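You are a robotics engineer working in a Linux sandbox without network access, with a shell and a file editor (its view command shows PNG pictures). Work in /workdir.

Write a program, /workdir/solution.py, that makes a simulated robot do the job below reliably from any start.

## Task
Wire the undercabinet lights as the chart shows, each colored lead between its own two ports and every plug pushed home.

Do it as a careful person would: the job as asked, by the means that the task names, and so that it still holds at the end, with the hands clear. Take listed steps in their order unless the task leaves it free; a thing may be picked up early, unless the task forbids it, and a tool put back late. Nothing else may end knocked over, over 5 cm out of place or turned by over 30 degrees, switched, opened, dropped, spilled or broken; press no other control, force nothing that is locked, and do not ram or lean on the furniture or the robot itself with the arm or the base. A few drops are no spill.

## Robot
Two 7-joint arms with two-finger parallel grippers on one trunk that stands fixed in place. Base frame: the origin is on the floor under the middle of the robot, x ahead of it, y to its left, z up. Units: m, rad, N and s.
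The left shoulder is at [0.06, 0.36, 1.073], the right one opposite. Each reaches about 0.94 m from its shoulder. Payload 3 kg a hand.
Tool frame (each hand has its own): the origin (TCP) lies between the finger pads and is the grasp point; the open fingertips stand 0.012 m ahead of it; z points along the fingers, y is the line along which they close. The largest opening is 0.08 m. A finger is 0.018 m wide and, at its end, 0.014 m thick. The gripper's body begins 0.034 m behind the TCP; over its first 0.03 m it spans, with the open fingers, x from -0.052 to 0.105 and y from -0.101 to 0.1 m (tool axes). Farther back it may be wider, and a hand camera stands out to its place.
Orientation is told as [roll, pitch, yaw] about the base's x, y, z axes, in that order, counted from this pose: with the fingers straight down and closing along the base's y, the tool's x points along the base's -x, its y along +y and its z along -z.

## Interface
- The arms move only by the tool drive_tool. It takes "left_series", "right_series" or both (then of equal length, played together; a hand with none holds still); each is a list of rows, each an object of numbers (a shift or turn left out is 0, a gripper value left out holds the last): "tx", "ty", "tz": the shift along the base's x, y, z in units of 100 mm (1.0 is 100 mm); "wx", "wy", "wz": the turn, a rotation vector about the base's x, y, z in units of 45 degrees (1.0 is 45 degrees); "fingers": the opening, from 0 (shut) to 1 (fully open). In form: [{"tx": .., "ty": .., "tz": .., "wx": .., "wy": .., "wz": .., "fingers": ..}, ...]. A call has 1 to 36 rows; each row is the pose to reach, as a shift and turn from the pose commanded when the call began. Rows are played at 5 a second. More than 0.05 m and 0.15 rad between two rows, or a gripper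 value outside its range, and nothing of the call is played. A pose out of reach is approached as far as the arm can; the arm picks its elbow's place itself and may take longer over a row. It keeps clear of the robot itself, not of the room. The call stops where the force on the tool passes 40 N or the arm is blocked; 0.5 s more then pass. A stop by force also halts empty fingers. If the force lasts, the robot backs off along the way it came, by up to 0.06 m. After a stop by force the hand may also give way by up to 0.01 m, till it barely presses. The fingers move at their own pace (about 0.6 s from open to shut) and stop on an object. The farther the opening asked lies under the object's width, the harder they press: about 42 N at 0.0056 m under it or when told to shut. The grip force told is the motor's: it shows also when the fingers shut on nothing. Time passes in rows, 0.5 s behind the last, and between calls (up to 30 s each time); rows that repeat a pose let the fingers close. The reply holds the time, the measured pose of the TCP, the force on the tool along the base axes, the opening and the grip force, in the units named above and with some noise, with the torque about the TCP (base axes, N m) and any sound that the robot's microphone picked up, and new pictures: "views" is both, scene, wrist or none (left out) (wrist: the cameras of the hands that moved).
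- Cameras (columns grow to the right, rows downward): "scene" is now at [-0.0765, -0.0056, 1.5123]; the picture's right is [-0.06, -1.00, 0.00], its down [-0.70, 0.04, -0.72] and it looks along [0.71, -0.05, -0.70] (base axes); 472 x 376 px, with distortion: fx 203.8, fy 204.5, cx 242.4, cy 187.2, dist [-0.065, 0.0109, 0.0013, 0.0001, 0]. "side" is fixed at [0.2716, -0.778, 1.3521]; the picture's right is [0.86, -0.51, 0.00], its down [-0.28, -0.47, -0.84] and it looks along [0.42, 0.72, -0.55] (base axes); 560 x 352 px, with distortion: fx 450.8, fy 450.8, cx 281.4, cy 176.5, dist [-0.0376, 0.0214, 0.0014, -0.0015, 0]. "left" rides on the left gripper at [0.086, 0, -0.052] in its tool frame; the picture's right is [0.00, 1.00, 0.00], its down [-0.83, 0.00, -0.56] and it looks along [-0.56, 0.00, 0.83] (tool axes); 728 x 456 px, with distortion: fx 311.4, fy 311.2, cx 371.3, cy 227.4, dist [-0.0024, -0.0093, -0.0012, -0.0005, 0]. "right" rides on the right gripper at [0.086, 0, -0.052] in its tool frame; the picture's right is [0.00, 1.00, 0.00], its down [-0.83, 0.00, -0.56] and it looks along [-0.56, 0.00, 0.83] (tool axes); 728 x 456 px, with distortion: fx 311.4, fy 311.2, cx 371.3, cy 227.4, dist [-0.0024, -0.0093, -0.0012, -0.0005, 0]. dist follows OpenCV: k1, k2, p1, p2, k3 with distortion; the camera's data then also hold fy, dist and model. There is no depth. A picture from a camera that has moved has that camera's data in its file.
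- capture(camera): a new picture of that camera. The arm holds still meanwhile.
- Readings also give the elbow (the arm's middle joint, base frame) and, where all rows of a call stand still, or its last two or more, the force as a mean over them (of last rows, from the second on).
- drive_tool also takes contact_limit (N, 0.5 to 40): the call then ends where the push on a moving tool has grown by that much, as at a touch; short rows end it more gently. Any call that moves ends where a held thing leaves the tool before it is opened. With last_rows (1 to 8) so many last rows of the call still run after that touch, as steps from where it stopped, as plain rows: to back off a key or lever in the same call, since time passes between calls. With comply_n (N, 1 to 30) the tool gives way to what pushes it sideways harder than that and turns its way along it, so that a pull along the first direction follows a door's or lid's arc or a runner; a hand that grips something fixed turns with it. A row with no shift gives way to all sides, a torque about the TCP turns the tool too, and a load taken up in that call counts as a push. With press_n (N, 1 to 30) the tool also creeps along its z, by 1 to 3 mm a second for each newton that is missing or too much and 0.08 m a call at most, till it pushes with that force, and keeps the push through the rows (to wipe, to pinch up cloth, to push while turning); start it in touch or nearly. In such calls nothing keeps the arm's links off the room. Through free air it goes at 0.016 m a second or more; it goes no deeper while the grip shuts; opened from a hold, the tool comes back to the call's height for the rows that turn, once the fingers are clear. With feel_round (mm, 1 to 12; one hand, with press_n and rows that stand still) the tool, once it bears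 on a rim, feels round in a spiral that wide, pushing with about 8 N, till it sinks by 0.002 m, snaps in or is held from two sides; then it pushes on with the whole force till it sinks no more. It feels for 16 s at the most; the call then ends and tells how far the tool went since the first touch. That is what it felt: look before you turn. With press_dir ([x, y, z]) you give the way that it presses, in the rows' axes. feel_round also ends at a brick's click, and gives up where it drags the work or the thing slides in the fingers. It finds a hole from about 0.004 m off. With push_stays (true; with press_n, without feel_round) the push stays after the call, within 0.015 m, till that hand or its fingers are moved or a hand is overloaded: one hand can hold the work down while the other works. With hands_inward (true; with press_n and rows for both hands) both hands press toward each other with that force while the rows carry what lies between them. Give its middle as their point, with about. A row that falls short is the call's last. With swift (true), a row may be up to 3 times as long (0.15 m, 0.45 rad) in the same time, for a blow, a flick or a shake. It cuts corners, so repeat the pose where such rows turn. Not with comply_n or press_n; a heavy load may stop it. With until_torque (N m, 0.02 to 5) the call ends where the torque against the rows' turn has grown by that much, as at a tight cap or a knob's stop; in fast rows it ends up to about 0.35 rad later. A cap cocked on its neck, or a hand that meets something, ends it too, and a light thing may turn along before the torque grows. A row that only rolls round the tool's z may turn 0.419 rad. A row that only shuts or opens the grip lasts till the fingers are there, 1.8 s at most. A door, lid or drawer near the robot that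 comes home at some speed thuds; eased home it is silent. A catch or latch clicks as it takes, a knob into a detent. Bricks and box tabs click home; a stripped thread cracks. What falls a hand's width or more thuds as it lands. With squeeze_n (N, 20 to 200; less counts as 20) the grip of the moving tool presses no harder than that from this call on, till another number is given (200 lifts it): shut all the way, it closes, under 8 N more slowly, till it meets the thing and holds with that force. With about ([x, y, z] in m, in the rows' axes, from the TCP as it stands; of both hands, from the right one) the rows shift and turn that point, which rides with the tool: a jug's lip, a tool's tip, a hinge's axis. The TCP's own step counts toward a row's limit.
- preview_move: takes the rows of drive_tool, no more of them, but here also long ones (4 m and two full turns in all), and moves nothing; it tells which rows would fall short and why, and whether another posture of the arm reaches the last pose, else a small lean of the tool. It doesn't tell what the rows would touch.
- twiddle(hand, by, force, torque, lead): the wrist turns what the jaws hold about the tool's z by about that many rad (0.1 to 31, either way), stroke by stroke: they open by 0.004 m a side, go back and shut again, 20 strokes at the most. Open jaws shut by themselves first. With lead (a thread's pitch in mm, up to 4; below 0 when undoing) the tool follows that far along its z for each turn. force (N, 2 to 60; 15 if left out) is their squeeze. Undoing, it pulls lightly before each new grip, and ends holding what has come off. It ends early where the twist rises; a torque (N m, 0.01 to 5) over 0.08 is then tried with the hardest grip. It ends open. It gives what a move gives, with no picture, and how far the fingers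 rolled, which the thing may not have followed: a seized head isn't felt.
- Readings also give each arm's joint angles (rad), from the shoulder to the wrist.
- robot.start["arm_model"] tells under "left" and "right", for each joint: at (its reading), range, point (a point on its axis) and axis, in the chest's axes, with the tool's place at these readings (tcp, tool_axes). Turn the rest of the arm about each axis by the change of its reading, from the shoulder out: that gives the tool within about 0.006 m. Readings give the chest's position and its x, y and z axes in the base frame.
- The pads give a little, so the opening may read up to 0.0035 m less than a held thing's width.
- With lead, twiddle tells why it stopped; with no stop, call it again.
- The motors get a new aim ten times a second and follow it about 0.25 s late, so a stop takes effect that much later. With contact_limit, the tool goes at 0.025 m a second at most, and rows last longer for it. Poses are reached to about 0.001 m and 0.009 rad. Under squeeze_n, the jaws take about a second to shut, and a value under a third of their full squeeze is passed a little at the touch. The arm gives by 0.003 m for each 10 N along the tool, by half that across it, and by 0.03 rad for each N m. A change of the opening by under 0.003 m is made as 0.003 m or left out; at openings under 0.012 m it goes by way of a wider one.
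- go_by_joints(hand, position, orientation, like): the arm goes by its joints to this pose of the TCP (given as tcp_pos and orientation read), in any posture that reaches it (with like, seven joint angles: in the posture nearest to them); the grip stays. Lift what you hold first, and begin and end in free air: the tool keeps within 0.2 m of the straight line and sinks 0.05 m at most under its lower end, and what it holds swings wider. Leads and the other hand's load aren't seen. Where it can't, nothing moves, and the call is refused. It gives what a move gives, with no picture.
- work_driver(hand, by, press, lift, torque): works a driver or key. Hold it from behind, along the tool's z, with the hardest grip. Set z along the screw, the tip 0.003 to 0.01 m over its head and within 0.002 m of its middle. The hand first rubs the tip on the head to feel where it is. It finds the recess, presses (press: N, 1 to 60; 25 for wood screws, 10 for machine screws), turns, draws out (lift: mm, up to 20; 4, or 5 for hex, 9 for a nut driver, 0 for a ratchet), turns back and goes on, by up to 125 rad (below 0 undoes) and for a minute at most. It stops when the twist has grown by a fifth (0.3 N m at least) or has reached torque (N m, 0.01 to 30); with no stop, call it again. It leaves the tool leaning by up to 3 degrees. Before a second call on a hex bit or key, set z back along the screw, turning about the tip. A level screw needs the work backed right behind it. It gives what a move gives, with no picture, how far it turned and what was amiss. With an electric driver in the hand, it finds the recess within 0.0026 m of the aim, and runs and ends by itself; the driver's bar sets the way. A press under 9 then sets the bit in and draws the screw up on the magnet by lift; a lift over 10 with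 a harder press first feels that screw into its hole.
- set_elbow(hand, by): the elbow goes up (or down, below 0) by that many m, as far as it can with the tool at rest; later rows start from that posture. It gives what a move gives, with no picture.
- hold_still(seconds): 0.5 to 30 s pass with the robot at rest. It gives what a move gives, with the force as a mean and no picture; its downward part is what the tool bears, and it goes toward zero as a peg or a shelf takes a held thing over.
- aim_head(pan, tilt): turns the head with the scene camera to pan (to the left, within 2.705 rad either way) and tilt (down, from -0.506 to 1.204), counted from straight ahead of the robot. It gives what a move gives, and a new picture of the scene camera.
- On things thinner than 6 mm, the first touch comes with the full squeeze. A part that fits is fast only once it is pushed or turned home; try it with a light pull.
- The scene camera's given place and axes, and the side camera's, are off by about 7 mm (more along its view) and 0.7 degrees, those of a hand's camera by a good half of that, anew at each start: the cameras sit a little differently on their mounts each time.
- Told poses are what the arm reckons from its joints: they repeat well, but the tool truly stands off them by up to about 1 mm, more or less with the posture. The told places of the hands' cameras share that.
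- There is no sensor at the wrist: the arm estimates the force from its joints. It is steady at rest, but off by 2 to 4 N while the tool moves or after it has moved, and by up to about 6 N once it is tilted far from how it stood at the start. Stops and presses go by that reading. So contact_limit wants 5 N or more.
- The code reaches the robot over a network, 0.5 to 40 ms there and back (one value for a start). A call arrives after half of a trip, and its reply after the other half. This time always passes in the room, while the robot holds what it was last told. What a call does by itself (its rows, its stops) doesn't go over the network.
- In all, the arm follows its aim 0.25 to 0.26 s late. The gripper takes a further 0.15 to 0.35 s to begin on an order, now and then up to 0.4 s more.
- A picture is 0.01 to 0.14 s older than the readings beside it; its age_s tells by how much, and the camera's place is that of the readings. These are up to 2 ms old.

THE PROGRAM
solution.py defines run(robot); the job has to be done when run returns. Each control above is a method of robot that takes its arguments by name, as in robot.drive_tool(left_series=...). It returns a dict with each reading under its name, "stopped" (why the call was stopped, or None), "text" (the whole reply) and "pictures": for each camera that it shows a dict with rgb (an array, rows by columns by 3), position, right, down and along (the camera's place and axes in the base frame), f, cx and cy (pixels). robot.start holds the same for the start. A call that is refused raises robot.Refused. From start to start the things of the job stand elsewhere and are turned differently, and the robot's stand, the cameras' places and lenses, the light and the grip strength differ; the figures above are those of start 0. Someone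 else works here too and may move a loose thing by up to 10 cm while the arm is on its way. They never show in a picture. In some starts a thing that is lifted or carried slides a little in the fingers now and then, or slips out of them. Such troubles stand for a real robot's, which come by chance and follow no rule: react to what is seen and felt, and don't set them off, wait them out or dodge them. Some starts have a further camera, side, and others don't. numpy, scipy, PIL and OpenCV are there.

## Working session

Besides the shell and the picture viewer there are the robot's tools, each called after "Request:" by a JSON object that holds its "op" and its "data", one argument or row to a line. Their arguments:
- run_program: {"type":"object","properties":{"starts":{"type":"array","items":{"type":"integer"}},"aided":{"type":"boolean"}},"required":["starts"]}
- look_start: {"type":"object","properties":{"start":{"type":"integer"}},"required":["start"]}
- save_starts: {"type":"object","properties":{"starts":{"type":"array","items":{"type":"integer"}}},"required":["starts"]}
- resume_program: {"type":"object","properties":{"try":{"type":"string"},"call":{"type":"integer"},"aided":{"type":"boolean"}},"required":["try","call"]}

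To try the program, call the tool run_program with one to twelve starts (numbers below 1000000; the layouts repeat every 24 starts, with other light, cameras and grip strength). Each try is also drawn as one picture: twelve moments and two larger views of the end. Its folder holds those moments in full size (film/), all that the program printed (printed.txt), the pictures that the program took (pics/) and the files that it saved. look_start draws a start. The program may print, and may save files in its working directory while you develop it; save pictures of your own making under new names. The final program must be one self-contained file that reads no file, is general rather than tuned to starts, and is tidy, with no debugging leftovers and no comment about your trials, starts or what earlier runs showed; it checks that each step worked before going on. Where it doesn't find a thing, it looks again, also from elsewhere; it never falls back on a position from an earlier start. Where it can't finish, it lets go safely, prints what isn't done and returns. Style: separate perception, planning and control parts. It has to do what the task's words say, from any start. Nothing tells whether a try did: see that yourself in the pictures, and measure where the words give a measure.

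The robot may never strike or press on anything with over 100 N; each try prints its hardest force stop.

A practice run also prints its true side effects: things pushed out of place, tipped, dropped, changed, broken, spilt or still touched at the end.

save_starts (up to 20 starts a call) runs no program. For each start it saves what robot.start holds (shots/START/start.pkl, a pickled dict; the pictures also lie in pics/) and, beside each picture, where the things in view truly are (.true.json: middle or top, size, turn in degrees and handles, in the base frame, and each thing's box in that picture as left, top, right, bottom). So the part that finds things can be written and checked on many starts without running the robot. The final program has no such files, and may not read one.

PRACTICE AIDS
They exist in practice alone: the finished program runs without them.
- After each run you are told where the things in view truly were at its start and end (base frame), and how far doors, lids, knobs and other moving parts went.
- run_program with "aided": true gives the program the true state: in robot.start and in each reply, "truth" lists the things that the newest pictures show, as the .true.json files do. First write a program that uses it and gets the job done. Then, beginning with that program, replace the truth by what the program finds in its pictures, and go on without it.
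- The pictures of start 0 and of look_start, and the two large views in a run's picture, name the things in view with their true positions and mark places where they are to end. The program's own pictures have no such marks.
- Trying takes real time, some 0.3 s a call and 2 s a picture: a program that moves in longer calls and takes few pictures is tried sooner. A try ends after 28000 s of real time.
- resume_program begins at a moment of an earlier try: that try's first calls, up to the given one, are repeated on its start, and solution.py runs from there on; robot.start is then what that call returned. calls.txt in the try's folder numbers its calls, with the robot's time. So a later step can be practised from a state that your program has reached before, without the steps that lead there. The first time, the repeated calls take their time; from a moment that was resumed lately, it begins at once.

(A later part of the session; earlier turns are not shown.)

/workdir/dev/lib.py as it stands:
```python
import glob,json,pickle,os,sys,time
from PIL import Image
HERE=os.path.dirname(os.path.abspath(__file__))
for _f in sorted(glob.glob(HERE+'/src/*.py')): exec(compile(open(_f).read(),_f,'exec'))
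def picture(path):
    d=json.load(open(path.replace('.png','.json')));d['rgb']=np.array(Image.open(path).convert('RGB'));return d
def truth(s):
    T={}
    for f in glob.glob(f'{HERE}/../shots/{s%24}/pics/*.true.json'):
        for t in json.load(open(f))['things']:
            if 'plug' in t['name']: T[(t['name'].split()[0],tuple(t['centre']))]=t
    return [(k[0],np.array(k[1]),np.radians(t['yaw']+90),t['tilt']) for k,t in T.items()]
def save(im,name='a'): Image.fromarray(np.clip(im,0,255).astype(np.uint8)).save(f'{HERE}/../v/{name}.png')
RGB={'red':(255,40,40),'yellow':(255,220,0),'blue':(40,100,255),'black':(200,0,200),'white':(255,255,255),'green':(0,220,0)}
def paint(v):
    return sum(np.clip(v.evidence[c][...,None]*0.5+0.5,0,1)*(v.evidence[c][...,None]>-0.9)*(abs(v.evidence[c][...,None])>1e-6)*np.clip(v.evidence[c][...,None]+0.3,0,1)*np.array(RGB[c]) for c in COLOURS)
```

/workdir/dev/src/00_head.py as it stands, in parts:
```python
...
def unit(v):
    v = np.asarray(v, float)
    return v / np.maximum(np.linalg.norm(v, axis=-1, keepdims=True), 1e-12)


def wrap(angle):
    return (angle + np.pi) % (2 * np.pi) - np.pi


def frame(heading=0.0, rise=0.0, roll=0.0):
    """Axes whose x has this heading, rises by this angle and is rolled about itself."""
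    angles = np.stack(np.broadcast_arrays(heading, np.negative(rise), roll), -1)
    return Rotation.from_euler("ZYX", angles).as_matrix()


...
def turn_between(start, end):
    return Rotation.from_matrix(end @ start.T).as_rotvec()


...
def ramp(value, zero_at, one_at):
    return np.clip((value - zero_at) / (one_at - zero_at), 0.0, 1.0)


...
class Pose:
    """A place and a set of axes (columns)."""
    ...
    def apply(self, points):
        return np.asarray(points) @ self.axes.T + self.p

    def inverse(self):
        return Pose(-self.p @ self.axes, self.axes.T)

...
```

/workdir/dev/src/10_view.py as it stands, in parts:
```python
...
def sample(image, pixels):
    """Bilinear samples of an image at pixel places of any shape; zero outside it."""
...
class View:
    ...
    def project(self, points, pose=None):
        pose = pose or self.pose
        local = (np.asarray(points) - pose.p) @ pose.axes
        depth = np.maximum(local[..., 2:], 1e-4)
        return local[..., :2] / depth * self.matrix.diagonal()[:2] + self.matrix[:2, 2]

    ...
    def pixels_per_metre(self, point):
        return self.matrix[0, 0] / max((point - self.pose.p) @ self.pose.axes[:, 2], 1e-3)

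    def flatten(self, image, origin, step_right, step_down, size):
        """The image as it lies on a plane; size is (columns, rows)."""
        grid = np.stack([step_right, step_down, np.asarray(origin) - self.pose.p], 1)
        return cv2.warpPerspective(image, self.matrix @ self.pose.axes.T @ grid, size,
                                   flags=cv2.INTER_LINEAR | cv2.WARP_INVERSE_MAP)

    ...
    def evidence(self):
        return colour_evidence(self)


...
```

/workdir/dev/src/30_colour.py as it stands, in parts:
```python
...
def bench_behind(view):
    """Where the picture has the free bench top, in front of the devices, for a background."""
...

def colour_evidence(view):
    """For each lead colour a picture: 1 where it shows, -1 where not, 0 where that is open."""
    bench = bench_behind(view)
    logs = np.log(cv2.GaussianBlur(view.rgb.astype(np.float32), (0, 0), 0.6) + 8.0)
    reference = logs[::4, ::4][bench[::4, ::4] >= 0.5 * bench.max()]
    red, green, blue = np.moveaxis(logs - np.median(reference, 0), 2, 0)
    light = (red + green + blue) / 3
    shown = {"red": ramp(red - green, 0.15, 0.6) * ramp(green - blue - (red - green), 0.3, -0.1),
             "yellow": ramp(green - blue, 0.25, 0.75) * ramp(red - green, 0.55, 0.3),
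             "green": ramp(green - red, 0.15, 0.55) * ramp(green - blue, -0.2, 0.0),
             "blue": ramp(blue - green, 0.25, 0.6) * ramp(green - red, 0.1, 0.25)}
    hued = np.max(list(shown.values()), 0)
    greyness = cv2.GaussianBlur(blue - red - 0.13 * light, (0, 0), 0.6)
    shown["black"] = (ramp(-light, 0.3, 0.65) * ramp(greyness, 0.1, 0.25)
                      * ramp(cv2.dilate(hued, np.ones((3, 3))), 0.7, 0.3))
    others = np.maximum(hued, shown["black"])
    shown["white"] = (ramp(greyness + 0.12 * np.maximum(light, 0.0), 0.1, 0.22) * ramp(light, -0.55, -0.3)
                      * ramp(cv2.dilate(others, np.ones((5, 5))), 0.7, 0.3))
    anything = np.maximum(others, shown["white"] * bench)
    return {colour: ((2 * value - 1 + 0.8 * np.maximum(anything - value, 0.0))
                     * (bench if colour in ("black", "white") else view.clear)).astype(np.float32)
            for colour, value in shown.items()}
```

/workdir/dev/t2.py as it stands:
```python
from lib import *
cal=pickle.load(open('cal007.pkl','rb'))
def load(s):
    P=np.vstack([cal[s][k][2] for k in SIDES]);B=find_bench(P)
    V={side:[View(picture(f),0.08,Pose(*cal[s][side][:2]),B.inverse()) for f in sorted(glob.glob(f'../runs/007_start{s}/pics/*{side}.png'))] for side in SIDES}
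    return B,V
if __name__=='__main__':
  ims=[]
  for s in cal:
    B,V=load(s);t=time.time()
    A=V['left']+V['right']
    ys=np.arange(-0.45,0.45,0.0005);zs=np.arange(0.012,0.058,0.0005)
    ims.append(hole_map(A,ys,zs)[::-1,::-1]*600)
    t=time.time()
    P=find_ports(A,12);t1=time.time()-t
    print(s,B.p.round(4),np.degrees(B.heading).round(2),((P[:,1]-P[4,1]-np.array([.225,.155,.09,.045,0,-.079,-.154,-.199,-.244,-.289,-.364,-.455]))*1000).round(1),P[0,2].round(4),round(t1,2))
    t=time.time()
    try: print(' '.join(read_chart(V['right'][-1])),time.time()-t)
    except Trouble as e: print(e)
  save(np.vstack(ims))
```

View /workdir/v/a.png

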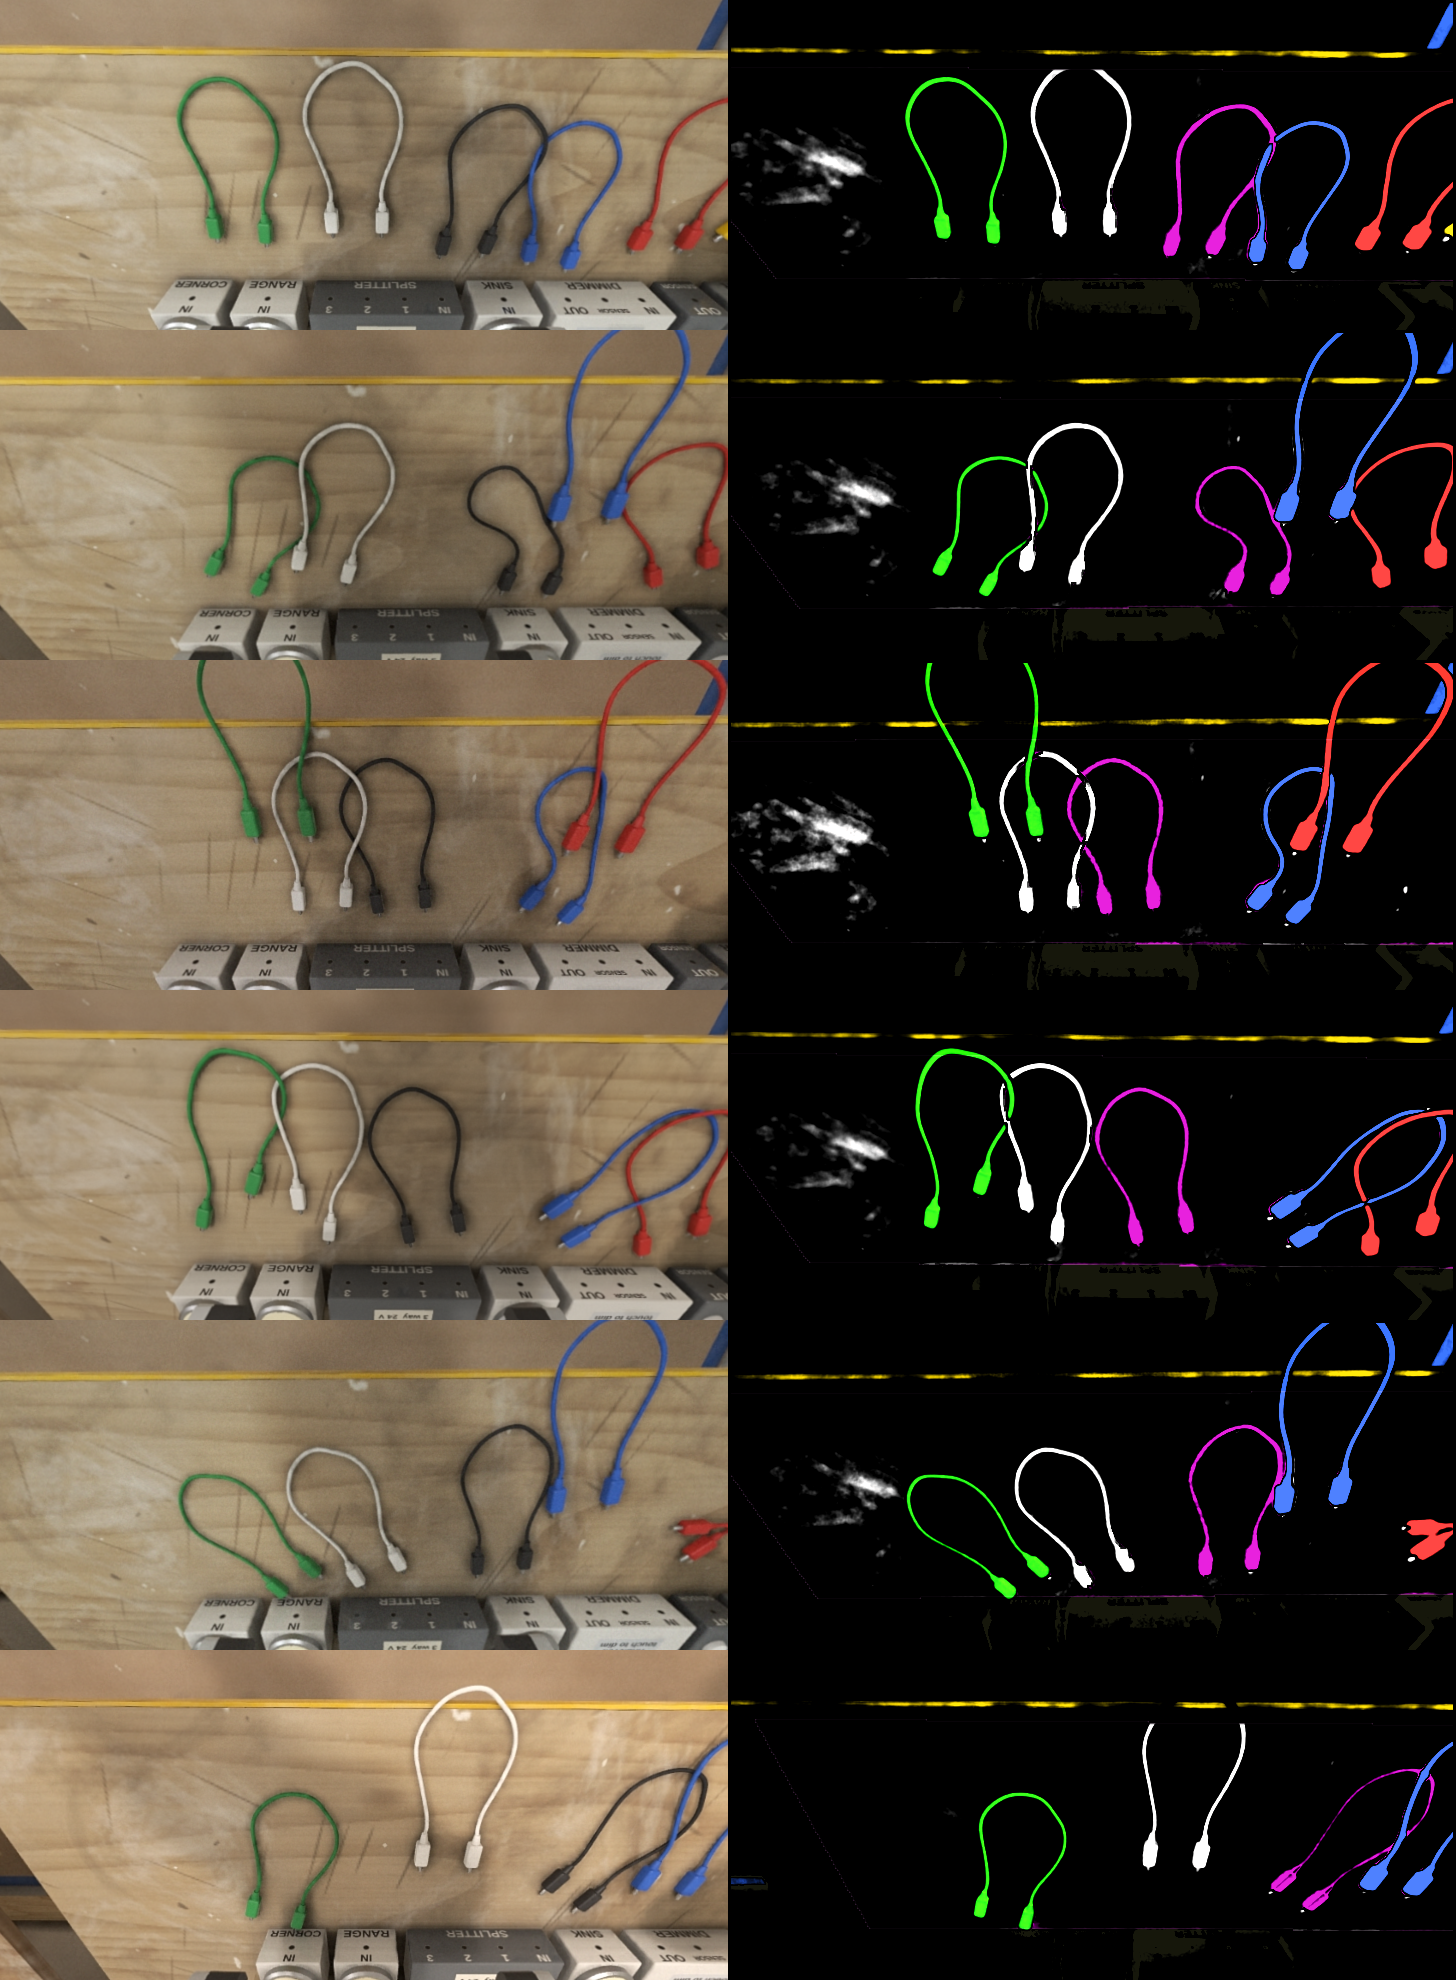

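```bash
cd /workdir/dev && python3 - <<'E'
s=open('src/30_colour.py').read()
old=s[s.index("def colour_evidence"):s.index("    light = (red")]
new='''def against_wood(view, bench):
    """The picture's logarithm less that of the wood around each place."""
    logs = np.log(cv2.GaussianBlur(view.rgb.astype(np.float32), (0, 0), 0.6) + 8.0)
    small, on_bench = logs[::4, ::4], bench[::4, ::4] >= 0.5 * bench.max()
    wood = np.median(small[on_bench], 0)
    coded = np.clip(128.5 + 150 * (small - wood) * on_bench[..., None], 0, 255).astype(np.uint8)
    window = int(0.007 * view.matrix[0, 0] / view.pose.p[2]) * 2 + 1
    local = (cv2.medianBlur(coded, window).astype(np.float32) - 128) / 150
    return logs - wood - 0.7 * cv2.resize(cv2.blur(local, (3, 3)), bench.shape[::-1])


def colour_evidence(view):
    """For each lead colour a picture: 1 where it shows, -1 where not, 0 where that is open."""
    bench = bench_behind(view)
    red, green, blue = np.moveaxis(against_wood(view, bench), 2, 0)
'''
s=s.replace(old,new)
s=s.replace("ramp(-light, 0.3, 0.65) * ramp(greyness, 0.1, 0.25)","ramp(-light, 0.2, 0.55) * ramp(greyness, 0.08, 0.22)")
s=s.replace("ramp(light, -0.55, -0.3)","ramp(light, -0.45, -0.2)")
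open('src/30_colour.py','w').write(s)
E
cat > t5.py <<'E'
from t2 import *
tiles=[]
for s,side,k in [(1,'right',3),(4,'right',5),(9,'right',2),(14,'right',1),(14,'right',3),(14,'left',1),(9,'left',4),(1,'left',3)]:
    B,V=load(s);v=V[side][k];v.evidence
    tiles.append(np.hstack([v.rgb,paint(v)])[:270+40*0])
save(cv2.resize(np.vstack(tiles).astype(np.float32),None,fx=0.85,fy=0.85,interpolation=cv2.INTER_AREA))
E
python3 t5.py 1
```

```text
(no output)
```

View /workdir/v/a.png

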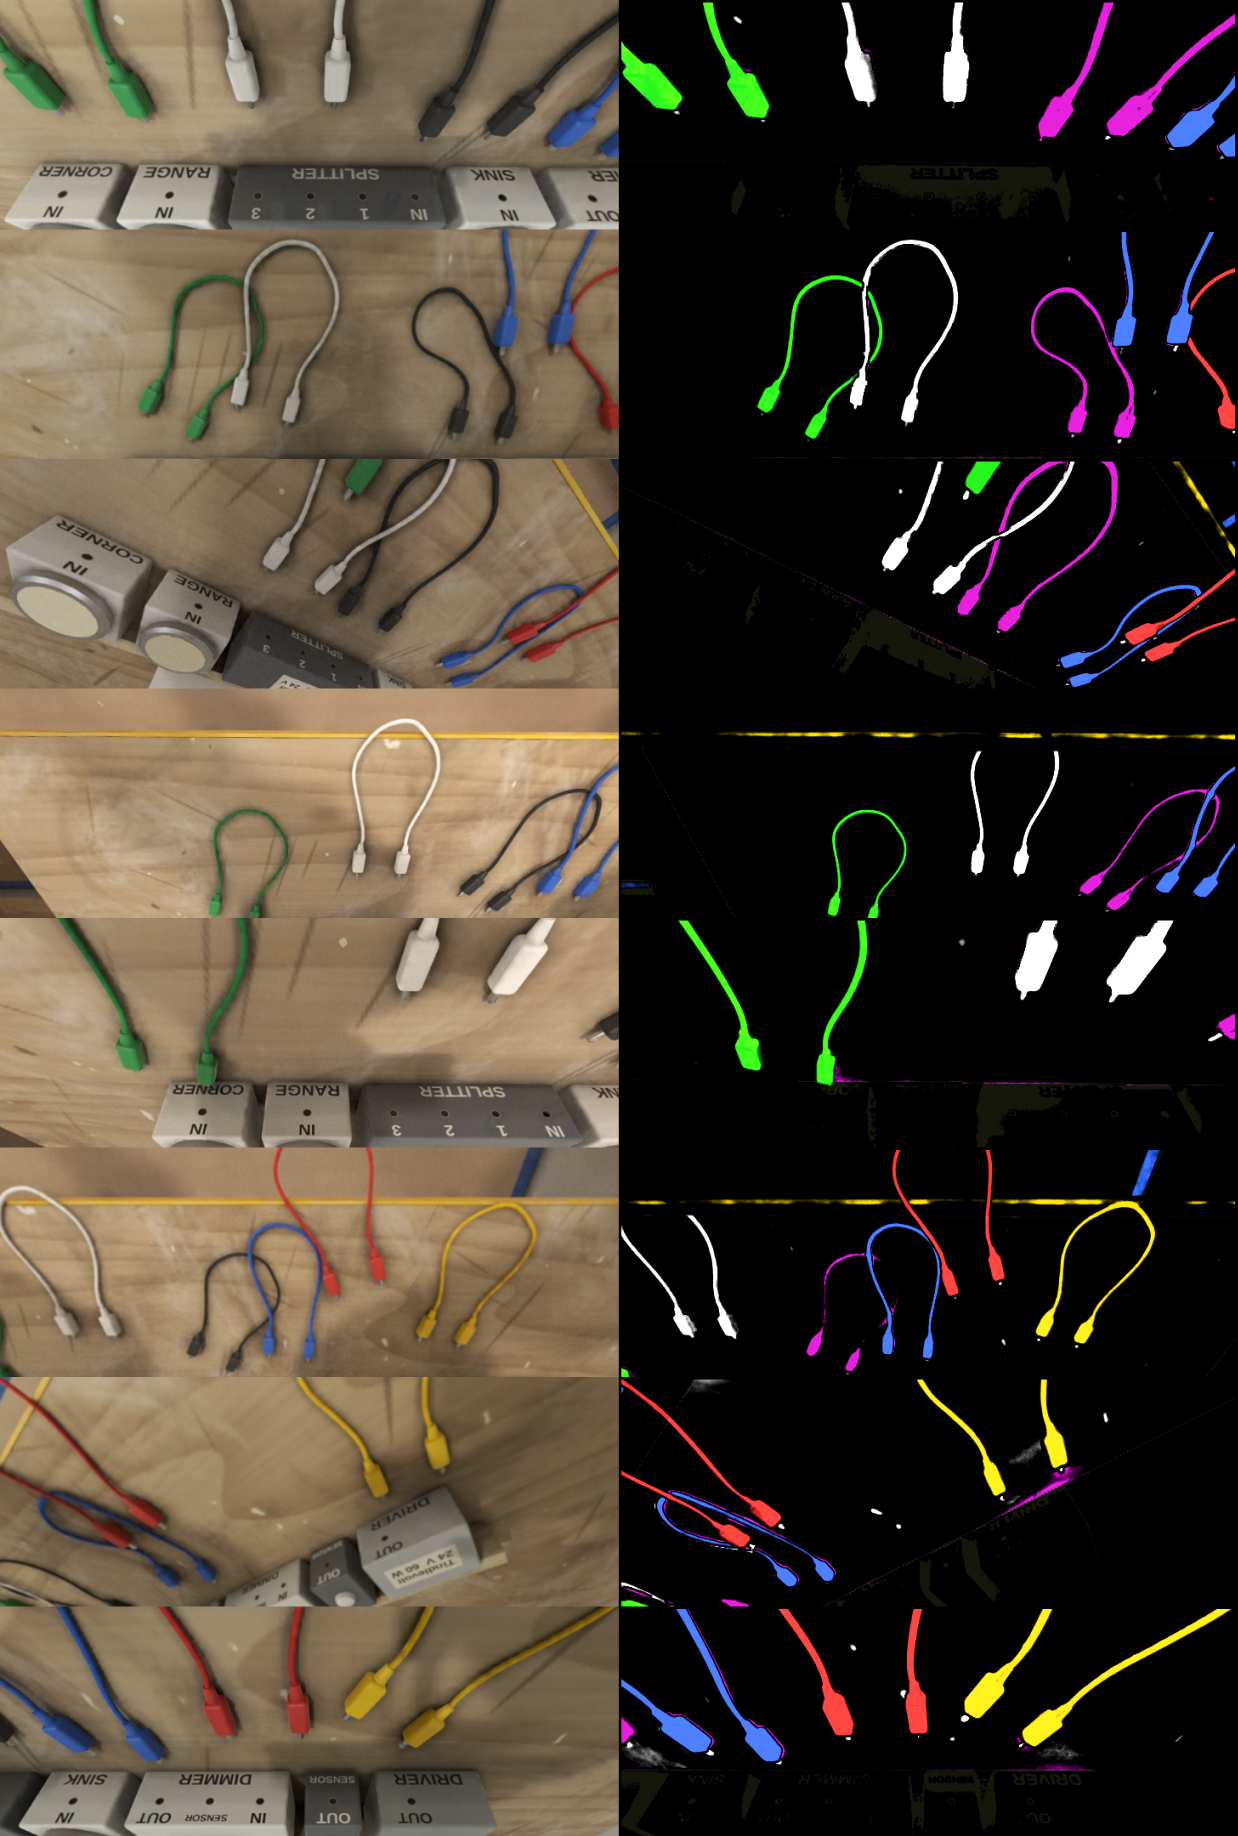

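```bash
cd /workdir/dev && sed -i 's/ramp(greyness, 0.08, 0.22)/ramp(greyness - 0.08 * light, 0.09, 0.23)/' src/30_colour.py && cat > src/35_plugs.py <<'E'
def fused_evidence(views, colour, points):
    """The views' evidence for a colour at these places, nearer views counting for more."""
    total, weights = 0.0, 0.15
    for view in views:
        values = sample(view.evidence[colour], view.project(points))
        weight = np.minimum(0.3 / np.linalg.norm(points - view.pose.p, axis=-1), 1.5) ** 2
        total = total + weight * values
        weights = weights + weight * (values != 0.0)
    return total / weights


def outline_model():
    """Points on a plug's edges: place, edge direction, the two faces that meet, and rounding."""
    bevel = 0.0015
    low = np.array([PLUG_REAR, -PLUG_HALF, -PLUG_HALF]) + bevel
    high = np.array([PLUG_FRONT, PLUG_HALF, PLUG_HALF]) - bevel
    rows = []
    for along, first, second in ((0, 1, 2), (1, 0, 2), (2, 0, 1)):
        shares = (0.1, 0.37, 0.63, 0.9) if along == 0 else (0.2, 0.8)
        for a, b, share in itertools.product((0, 1), (0, 1), shares):
            mix = np.zeros(3)
            mix[[along, first, second]] = share, a, b
            faces = np.eye(3)[[first, second]] * [[2 * a - 1], [2 * b - 1]]
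            rows.append((low + mix * (high - low), np.eye(3)[along], *faces, bevel))
    return [np.array(column) for column in zip(*rows)]


OUTLINE = outline_model()
SLEEVE_PLACES = np.repeat([-0.016, -0.019, -0.022], 2)
SLEEVE_RADII = np.repeat([0.0037, 0.0034, 0.0031], 2)
BODY_POINTS = np.array(list(itertools.product(np.linspace(PLUG_REAR + 0.003, PLUG_FRONT - 0.003, 5),
                                              (-0.004, 0.0, 0.004), [0.0])))


def outline(pose, eye):
    """Points on the plug's silhouette as seen from the eye, and its outward normals there."""
    places, directions, first, second, rounding = OUTLINE
    sight = unit(places - pose.inverse().apply(eye))
    on_edge = (sight * first).sum(1) * (sight * second).sum(1) < 0
    normals = unit(np.cross(sight, directions))
    normals *= np.sign((normals * (first + second)).sum(1))[:, None]
    sleeve = SLEEVE_PLACES[:, None] * [1.0, 0.0, 0.0]
    flanks = unit(np.cross(sleeve - pose.inverse().apply(eye), [1.0, 0.0, 0.0])) * [[1], [-1]][:1]
    flanks[1::2] *= -1
    points = np.vstack([(places + rounding[:, None] * normals)[on_edge],
                        sleeve + SLEEVE_RADII[:, None] * flanks])
    return pose.apply(points), np.vstack([normals[on_edge], flanks]) @ pose.axes.T


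def edge_offsets(view, colour, pose, reach):
    """Silhouette points, their normals, how far out the seen edge lies, and how clear it is."""
    points, normals = outline(pose, view.pose.p)
    reach = max(reach, 2.5 / view.pixels_per_metre(pose.p))
    steps = np.linspace(-reach, reach, 13)[:, None]
    profile = sample(view.evidence[colour], view.project(points[:, None] + steps * normals[:, None]))
    clarity = ramp(profile[:, :2].mean(1), 0.1, 0.7) * ramp(profile[:, -2:].mean(1), -0.35, -0.85)
    return points, normals, reach * np.trapezoid(profile, axis=1) / 12, clarity


def fit_plug(views, colour, start, spread, expected=None):
    """Fit a plug's pose to its silhouettes.

    spread tells how far the pose may be from the expected one: shifts, then turns, in
    that pose's own axes.  Each view may also be a little off by itself.
    """
    expected = expected or start
    pose, slack = start, np.zeros((len(views), 3))
    for reach in (0.006, 0.005, 0.004, 0.003, 0.0025, 0.002):
        stray = np.r_[(pose.p - expected.p) @ expected.axes,
                      turn_between(expected.axes, pose.axes) @ expected.axes]
        sigmas = np.r_[spread, np.tile([0.0007, 0.0007, 0.0003], len(views))]
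        rows, targets = [np.diag(1 / sigmas)], [-np.r_[stray, np.zeros(slack.size)] / sigmas]
        for k, view in enumerate(views):
            shifted = pose.shifted(view.pose.axes[:, :2] @ slack[k, :2])
            points, normals, offsets, clarity = edge_offsets(view, colour, shifted, reach)
            noise = 0.0003 + 0.6 / view.pixels_per_metre(pose.p)
            weights = clarity / noise / np.hypot(1.0, 2 * (offsets - slack[k, 2]) / reach)
            block = np.zeros((len(points), len(sigmas)))
            block[:, :3] = normals @ expected.axes
            block[:, 3:6] = np.cross(points - shifted.p, normals) @ expected.axes
            block[:, 6 + 3 * k:9 + 3 * k] = np.c_[normals @ view.pose.axes[:, :2], np.ones(len(points))]
            rows.append(block * weights[:, None])
            targets.append((offsets + block[:, 6 + 3 * k:8 + 3 * k] @ slack[k, :2]) * weights)
        step = np.linalg.lstsq(np.vstack(rows), np.concatenate(targets), rcond=None)[0]
        pose = Pose(pose.p + expected.axes @ step[:3],
                    Rotation.from_rotvec(expected.axes @ step[3:6]).as_matrix() @ pose.axes)
        slack = step[6:].reshape(-1, 3)
    return pose


def plug_likeness(views, colour, pose):
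    """From 0 to 1: how well the colour fills the plug's body and ends at its outline."""
    filled = fused_evidence(views, colour, pose.apply(BODY_POINTS)).mean()
    edges = [clarity * ramp(abs(offsets), 0.003, 0.001)
             for view in views if sample(view.clear, view.project(pose.p)) > 0.5
             for _, _, offsets, clarity in [edge_offsets(view, colour, pose, 0.004)]]
    return max(filled, 0.0) * np.sqrt(np.concatenate(edges).mean()) if edges else 0.0


def plug_guesses(views, colour):
    """Rough poses of level plugs of this colour, the likeliest first."""
    step = 0.002
    xs, ys = np.arange(-BENCH_DEPTH - 0.03, 0.02, step), np.arange(-BENCH_HALF_WIDTH, BENCH_HALF_WIDTH, step)
    inside = np.vstack([BODY_POINTS[:, :2], [(x, 0.0) for x in (-0.014, -0.018, -0.022, -0.026)] * 2])
    outside = np.array([(x, sign * y) for sign in (-1, 1) for x, y in (
        (0.022, 0.005), (0.01, 0.012), (0.001, 0.012), (-0.008, 0.012), (-0.019, 0.008), (-0.023, 0.007))])
    headings = np.arange(24) * np.pi / 12
    cells = np.einsum("hij,nj->hni", frame(headings)[:, :2, :2], np.vstack([inside, outside])) / step
    weights = np.r_[np.full(len(inside), 0.6 / len(inside)), np.full(len(outside), -0.4 / len(outside))]
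    found = []
    for height in (PLUG_HALF, 0.016, 0.026, 0.036):
        grid = ((xs[0], ys[0], height), (step, 0.0, 0.0), (0.0, step, 0.0), (len(xs), len(ys)))
        layers = np.array([view.flatten(view.evidence[colour], *grid) for view in views])
        level = layers.sum(0) / ((layers != 0).sum(0, dtype=np.float32) + 0.15)
        centres = np.argwhere(cv2.blur(level, (5, 5)) > 0.3)[:, ::-1]
        if len(centres):
            scores = sample(level, centres[:, None, None] + cells) @ weights - 3.0 * height
            found += [(row.max(), (xs[i], ys[j], height), headings[row.argmax()])
                      for (i, j), row in zip(centres, scores)]
    guesses = []
    for score, place, heading in sorted(found, reverse=True):
        if score > 0.25 and all(np.hypot(*(place - other.p)[:2]) > 0.013 for other in guesses):
            guesses.append(Pose(np.array(place), frame(heading)))
    return guesses


LYING_FLAT = np.array([0.01, 0.01, 0.0002, 0.01, 0.005, 0.5])
LYING_ANYHOW = np.array([0.01, 0.01, 0.006, 0.2, 0.2, 0.5])


def settle_plug(views, colour, guess):
    """The pose of a loose plug: flat on the bench unless the views clearly say otherwise."""
    level = Pose(guess.p, frame(guess.heading))
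    pose = fit_plug(views, colour, guess, LYING_ANYHOW, level)
    return pose


E
cat > t6.py <<'E'
from t2 import *
def rr(p): 
    h,r,ro=Rotation.from_matrix(p.axes).as_euler('ZYX',degrees=True);return -r,ro
E=[]
for s in cal:
    B,V=load(s);T=truth(s);A=[V[k][i] for k in SIDES for i in map(int,sys.argv[1])]
    for v in A: v.evidence
    t=time.time()
    for c in COLOURS:
        G=plug_guesses(A,c);out=[]
        for g in G[:5]:
            p=settle_plug(A,c,g);q=plug_likeness(A,c,p)
            m=[(np.linalg.norm(B.apply(p.p)-tp),tp,h,tl) for cc,tp,h,tl in T if cc==c]
            d=min(m,key=lambda x:x[0]) if m else None
            if d and d[0]<0.01:
                e=(B.apply(p.p)-d[1])@frame(d[2])*1000
                E.append(np.r_[e,np.degrees(wrap(p.heading-d[2])),rr(p),d[3],q])
                if d[3]>3 or q<0.5 or abs(E[-1][3])>5 or abs(E[-1][4])>5: print(s,c,E[-1].round(1),d[1][2])
            elif c!='green' or len(out)>1: print(s,c,'extra',round(q,2),p.p.round(3))
            out.append(q)
    print('t',time.time()-t)
E=np.array(E);F=E[E[:,6]<2];print(len(E),F.mean(0).round(2),F.std(0).round(2))
E
python3 t6.py 15
```

```text
1 red [-0.4  0.   0.4  0.2  0.8 -0.6 90.   0.9] 0.747
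1 red [-0.6 -0.1  1.  -0.7  0.9 -8.3 90.   0.9] 0.747
1 red extra 0.65 [-0.083  0.176  0.009]
1 red [-4.5 -0.3  1.   0.9  2.7 -8.6 90.   0.8] 0.747
1 red extra 0.14 [-0.064  0.233  0.009]
1 yellow [-0.6  1.8 -2.8  2.8 -3.5  7.9 90.   0.9] 0.747
1 yellow [-0.7  1.1 -0.7  1.6 -2.7  4.3 90.   0.9] 0.747
1 yellow [-2.2 -0.   0.9  3.3 -4.2  9.4 90.   0.9] 0.747
1 yellow [-3.3  0.4  1.3 -0.2  1.3  4.5 90.   0.9] 0.747
1 yellow extra 0.14 [-0.08   0.272  0.009]
1 green extra 0.85 [-0.089 -0.308  0.01 ]
1 green extra 0.85 [-0.083 -0.252  0.011]
1 green extra 0.75 [-0.076 -0.256  0.002]
1 blue [-1.3  0.   0.8  0.7  0.5 -9.9 90.   0.9] 0.747
1 blue [-1.   1.1  1.2  0.  -1.7 14.9 88.   0.9] 0.747
1 blue extra 0.56 [-0.054  0.105  0.008]
1 blue [-8.8  1.4  1.1 -2.3  1.5 11.6 88.   0.6] 0.747
1 blue [-1.   1.1  1.1 -0.2 -1.4 16.3 88.   0.9] 0.747
1 black [-1.3  1.4 -0.2  1.  -1.5 11.  90.   0.8] 0.747
1 black [-2.3  1.3  0.5 -0.2 -2.4  3.2 90.   0.8] 0.747
1 black extra 0.73 [-0.073 -0.048  0.008]
1 black extra 0.6 [-0.077  0.003  0.007]
1 black extra 0.13 [-0.093 -0.047  0.003]
1 white [-1.9  2.1  2.5  0.1 -6.4 -2.9 90.   0.8] 0.747
1 white [-0.8  1.3  0.7  0.8 -0.5 -0.8 90.   0.8] 0.747
1 white extra 0.54 [-0.109 -0.175  0.028]
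1 white [ 6.4  2.   0.3  4.9 -2.2 -7.  90.   0.4] 0.747
1 white extra 0.31 [-0.108 -0.123  0.008]
t 0.4154067039489746
4 red [-3.2  0.5  2.9 -0.   2.  -7.8 90.   0.8] 0.747
4 red [-3.  -0.9  3.   0.6  0.8 -3.7 90.   0.9] 0.747
4 red extra 0.65 [-0.065  0.169  0.01 ]
4 red extra 0.54 [-0.096  0.214  0.01 ]
4 red extra 0.07 [-0.074  0.229  0.01 ]
4 yellow [-1.6 -1.8  0.1  3.5 -5.  11.1 90.   0.9] 0.747
4 yellow [-0.2 -0.5 -1.2  2.9 -5.2  7.1 90.   0.9] 0.747
4 yellow extra 0.71 [-0.113  0.325  0.021]
4 yellow extra 0.69 [-0.118  0.273  0.02 ]
4 yellow [ 1.6 -1.4 -1.6 10.9  0.4  7.  90.   0.6] 0.747
4 green extra 0.75 [-0.045 -0.293  0.01 ]
4 green extra 0.43 [-0.082 -0.333  0.008]
4 green extra 0.84 [-0.043 -0.294  0.007]
4 blue [-0.9  0.2  2.1 -0.5 -0.1 17.3 90.   0.8] 0.747
4 blue [ -1.   -0.5   2.1   1.5   1.4 -10.3  90.    0.8] 0.747
4 blue extra 0.44 [-0.161  0.031  0.008]
4 blue extra 0.33 [-0.166  0.086  0.008]
4 blue [ 8.3  0.7  1.9  6.2  2.3 11.3 90.   0.2] 0.747
4 black [-2.1  0.3  1.3  1.  -0.2 -3.3 90.   0.8] 0.747
4 black [-1.1  0.9  1.4  0.3 -2.  10.  90.   0.8] 0.747
4 black extra 0.66 [-0.056  0.058  0.008]
4 black extra 0.64 [-0.064  0.003  0.008]
4 black extra 0.0 [-0.096  0.056  0.008]
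4 white [ -0.3   1.6   0.2  -0.6  -5.2 -11.1  88.    0.8] 0.749
4 white [-1.8  1.1  2.4  1.3 -0.9  0.7 90.   0.8] 0.747
4 white [ -2.2   2.2   4.3  -1.1  -7.9 -11.1  88.    0.8] 0.749
4 white [ -3.3   0.9   6.6 179.1  -0.7  -0.6  90.    0.6] 0.747
4 white extra 0.0 [-0.067 -0.245  0.007]
t 0.4263193607330322
9 red [ -1.3   0.2   0.3   0.8   0.9 -11.3  90.    0.8] 0.747
9 red [ -1.7  -0.    0.1   0.2  -2.4 -10.9  88.    0.9] 0.748
9 red extra 0.54 [-0.163  0.124  0.006]
9 red extra 0.37 [-0.166  0.07   0.009]
9 red [  9.7  -1.6  -0.8 -22.4  -4.7  -3.9  88.    0.2] 0.748
9 yellow [-0.  -0.3 -0.3  0.8 -1.9 12.8 90.   0.9] 0.747
9 yellow [ 0.  -0.2 -0.   0.9 -3.5  6.9 90.   0.8] 0.747
9 yellow extra 0.65 [-0.051  0.383  0.023]
9 yellow extra 0.73 [-0.054  0.332  0.021]
9 yellow extra 0.57 [-0.063  0.381  0.028]
9 green extra 0.85 [-0.175 -0.206  0.008]
9 green extra 0.63 [-0.179 -0.255  0.023]
9 green extra 0.49 [-0.171 -0.252  0.03 ]
9 blue [-1.8 -0.1  0.6 -0.2  1.2 -6.5 90.   0.9] 0.747
9 blue [-1.7 -0.9  0.3  0.2 -0.6 -6.3 90.   0.9] 0.747
9 blue extra 0.31 [-0.087  0.05   0.008]
9 blue [  5.3  -0.9  -0.7  -6.9 -19.5  -8.7  90.    0.5] 0.747
9 blue extra 0.1 [-0.07   0.105  0.006]
9 black [-2.5  1.1  0.5  0.3 -0.3  6.4 90.   0.7] 0.747
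9 black [-1.2  0.5 -0.6  0.7 -1.7 -6.6 90.   0.7] 0.747
9 black [-3.3  1.2  0.8  0.7 -0.6  6.2 90.   0.7] 0.747
9 black [-9.4  0.2 -0.9  2.4 -1.2 -7.6 90.   0.7] 0.747
9 black [ 0.5 -0.9 -1.3  9.8  2.9 -3.5 90.   0.6] 0.747
9 white [-1.8  0.8  1.4 -0.6 -6.  -6.7 90.   0.9] 0.747
9 white [-3.1  0.6  3.6 -0.  -5.2 -3.4 88.   0.8] 0.747
9 white [-4.1  2.2  6.5 -1.6 -9.3 -8.3 90.   0.8] 0.747
9 white extra 0.0 [-0.065 -0.17   0.008]
9 white extra 0.6 [-0.096 -0.169  0.025]
t 0.4178948402404785
12 red [-1.1 -0.4 -1.1  0.3  0.9 -4.  90.   0.9] 0.747
12 red [-1.2 -0.9 -1.1 -0.1  1.7 -9.  90.   0.9] 0.747
12 red extra 0.61 [-0.052  0.158  0.006]
12 red [  8.4  -1.3  -1.4 -12.9 -10.7  -9.7  90.    0.4] 0.747
12 red [-7.6 -0.8 -0.7  1.8  2.3 -9.4 90.   0.7] 0.747
12 yellow [ 0.5 -0.3 -1.5 -0.5  0.7 -0.  90.   0.9] 0.747
12 yellow [-0.3  0.6 -1.   0.9 -1.8  5.5 90.   0.9] 0.747
12 yellow extra 0.43 [-0.148  0.308  0.01 ]
12 yellow [-8.000e-01  1.000e-01  4.900e+00  1.779e+02  3.300e+00  3.000e-01
  9.000e+01  7.000e-01] 0.747
12 yellow extra 0.21 [-0.102  0.27   0.008]
12 green extra 0.81 [-0.081 -0.361  0.008]
12 green extra 0.86 [-0.126 -0.294  0.007]
12 green extra 0.25 [-0.098 -0.348  0.021]
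12 blue [-0.5 -0.7 -1.2  0.1 -0.9  3.3 88.   0.9] 0.747
12 blue [-0.2 -0.5 -1.5  0.1 -0.4  4.3 90.   0.8] 0.747
12 blue extra 0.23 [-0.062  0.082  0.004]
12 blue extra 0.17 [-0.106  0.047  0.005]
12 blue extra 0.35 [-0.088  0.034  0.004]
12 black [-1.3 -0.4 -1.8 -0.8 -4.3 -6.1 90.   0.8] 0.747
12 black [-1.5 -0.9 -1.9  0.9 -1.   3.  90.   0.7] 0.747
12 black extra 0.65 [-0.069 -0.128  0.006]
12 black extra 0.76 [-0.084 -0.071  0.005]
12 black extra 0.06 [-0.172 -0.173  0.005]
12 white [-3.  -1.9 -0.4 -0.4 -2.7 -7.2 88.   0.9] 0.748
12 white [-1.6 -1.8 -0.7 -0.9 -0.1 -5.6 90.   0.9] 0.747
12 white extra 0.67 [-0.12  -0.245  0.027]
12 white [-4.2 -1.1  5.2 -2.  -8.3 -6.  90.   0.8] 0.747
12 white extra 0.0 [-0.09  -0.248  0.008]
t 0.4195563793182373
13 red [-1.000e-01 -2.000e-01  1.700e+00 -1.797e+02  2.000e-01  7.100e+00
  9.000e+01  8.000e-01] 0.747
13 red [   0.2    0.2    1.1 -178.4    3.9    7.4   95.     0.7] 0.748
13 red [  9.7  -1.6  -0.3 179.2  -0.2   5.1  90.    0.5] 0.747
13 red extra 0.0 [-0.111  0.236  0.005]
13 red [  -4.6   -1.5   -0.9 -177.9   -2.1   11.4   90.     0.4] 0.747
13 yellow [-0.5 -0.1 -0.7  1.8 -2.2  9.7 90.   0.8] 0.747
13 yellow [ 0.1 -1.1 -1.2  0.3  0.9  9.8 89.   0.6] 0.747
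13 yellow [-0.2 -1.2 -0.8  0.2  0.6  9.5 89.   0.6] 0.747
13 yellow [-1.3 -0.4  0.2  2.  -2.3 10.7 90.   0.9] 0.747
13 yellow extra 0.0 [-0.098  0.383  0.007]
13 green extra 0.8 [-0.027 -0.296  0.013]
13 green extra 0.32 [-0.063 -0.261  0.008]
13 green extra 0.58 [-0.029 -0.303  0.006]
13 blue [ -1.4  -1.1   1.3   0.2   0.5 -14.   90.    0.9] 0.747
13 blue [ -0.7  -0.8   0.9  -0.5  -1.9 -15.   90.    0.8] 0.747
13 blue extra 0.44 [-0.154  0.013  0.005]
13 blue extra 0.54 [-0.163  0.07   0.008]
13 blue [  9.4  -0.2   2.3  14.8   9.  -10.1  90.    0.2] 0.747
13 black [-0.1  0.2  0.2  1.8 -0.7 11.2 90.   0.8] 0.747
13 black [-0.8 -0.1  0.6  0.4 -2.   4.3 90.   0.8] 0.747
13 black [-7.  -0.3  0.2 -0.5  0.8  1.7 90.   0.8] 0.747
13 black [-8.4 -0.4  0.1  3.4  2.1  5.7 90.   0.7] 0.747
13 black [ 3.7 -0.6 -0.2 11.9  5.8  4.7 90.   0.6] 0.747
13 white [-1.  -0.6  1.2  1.2 -1.7 -0.8 90.   0.8] 0.747
13 white [-1.4  0.1  2.1 -1.3 -3.8 -5.5 90.   0.7] 0.747
13 white [-1.5 -0.5  1.4  1.2 -1.4 -0.8 90.   0.8] 0.747
13 white [-9.5 -0.2  0.3 -4.   4.8 -7.3 90.   0.4] 0.747
13 white [  9.1  -0.4   1.2   8.3   0.6 -12.3  90.    0.2] 0.747
t 0.41698360443115234
14 red [ 0.7  0.1  0.9  0.2  3.7  8.5 90.   0.9] 0.747
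14 red [ 0.7  0.3  0.8 -0.3  4.2  2.1 90.   0.7] 0.747
14 red [-8.4 -0.2  1.3  2.8 -0.   6.9 90.   0.6] 0.747
14 red [-6.8  0.4  1.   0.4  1.9  0.8 90.   0.6] 0.747
14 red [ 0.8  0.3  0.6 -0.3  3.8  2.  90.   0.7] 0.747
14 yellow [-0.6  0.5  1.4  3.3 -5.1 14.1 90.   0.8] 0.747
14 yellow [-0.2  0.4  0.7  3.5 -4.9 19.7 90.   0.9] 0.747
14 yellow [-1.8 -3.1  5.5  5.3 -7.1 19.7 90.   0.9] 0.747
14 yellow extra 0.67 [-0.124  0.272  0.022]
14 yellow [-7.4  1.1 -0.4  3.  -0.5 10.8 90.   0.6] 0.747
14 green extra 0.84 [-0.044 -0.393  0.008]
14 green extra 0.15 [-0.01  -0.344  0.008]
14 green extra 0.6 [-0.036 -0.335  0.021]
14 blue [ 0.2  1.4 -1.9  1.4  1.9 -2.2 90.   0.9] 0.747
14 blue [ 0.5  0.1 -2.1 -0.2  1.5 -8.8 90.   0.8] 0.747
14 blue extra 0.31 [-0.089  0.124  0.004]
14 blue extra 0.33 [-0.097  0.126  0.032]
14 blue [  -7.1   -0.2    0.3 -165.7    0.2    4.    90.     0.4] 0.747
14 black [ 0.1  1.6 -3.2  1.4 -0.8  7.8 90.   0.8] 0.747
14 black [ 0.2  1.8 -3.6  0.5  2.8  0.4 90.   0.8] 0.747
14 black extra 0.29 [-0.09  -0.031  0.002]
14 black [  -9.8    1.7   -0.8 -163.3    3.5    2.9   90.     0.4] 0.747
14 black extra 0.49 [-0.045  0.011  0.001]
14 white [-0.6 -0.8 -1.1  0.6 -0.7  6.7 90.   0.7] 0.747
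14 white [-0.6 -0.8 -0.5  0.4 -0.3  1.8 90.   0.7] 0.747
14 white [ -6.3  -1.9   3.5 174.8  -2.   -2.9  90.    0.4] 0.747
14 white extra 0.29 [-0.129 -0.139  0.01 ]
14 white [ 5.2 -1.6 -1.4 15.5 -4.4  5.3 90.   0.4] 0.747
t 0.4151957035064697
100 [nan nan nan nan nan nan nan nan] [nan nan nan nan nan nan nan nan]/workdir/dev/t6.py:22: RuntimeWarning: Mean of empty slice.
  E=np.array(E);F=E[E[:,6]<2];print(len(E),F.mean(0).round(2),F.std(0).round(2))
numpy/_core/_methods.py:136: RuntimeWarning: invalid value encountered in divide
  ret = um.true_divide(
numpy/_core/_methods.py:222: RuntimeWarning: Degrees of freedom <= 0 for slice
  ret = _var(a, axis=axis, dtype=dtype, out=out, ddof=ddof,
numpy/_core/_methods.py:180: RuntimeWarning: invalid value encountered in divide
  arrmean = um.true_divide(arrmean, div, out=arrmean,
numpy/_core/_methods.py:211: RuntimeWarning: invalid value encountered in divide
  ret = um.true_divide(
```

```bash
cd /workdir/dev && cat >> lib.py <<'E'
def crop_overlay(v,pose,size=0.045,px=300,img=None):
    c=v.project(pose.p);r=size*v.pixels_per_metre(pose.p);k=px/(2*r)
    M=np.array([[k,0,px/2-k*c[0]],[0,k,px/2-k*c[1]]])
    im=cv2.warpAffine(v.rgb if img is None else img,M,(px,px),flags=cv2.INTER_CUBIC)
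    for q in v.project(np.vstack([outline(pose,v.pose.p)[0],pose.apply([[PIN_TIP,0,0]])])):
        cv2.circle(im,tuple(np.round(M@np.r_[q,1]).astype(int)),1,(0,255,255),-1)
    return im
def grid(tiles,cols):
    tiles=list(tiles)+[tiles[0]*0]*(-len(tiles)%cols)
    return np.vstack([np.hstack(tiles[i:i+cols]) for i in range(0,len(tiles),cols)])
E
cat > t7.py <<'E'
from t2 import *
tiles=[]
for s,side,cs in [(1,'left',('red','yellow')),(1,'right',('white','green')),(13,'left',('red',))]:
    B,V=load(s);A=V[side][1:6]
    for c in cs:
        g=plug_guesses(A,c)[0]
        p=fit_plug(A,c,g,LYING_FLAT,Pose(np.r_[g.p[:2],0.007],g.axes))
        tiles+=[crop_overlay(v,p,0.035,360) for v in A[1:]]
save(grid(tiles,4))
E
python3 t7.py
```

```text
(no output)
```

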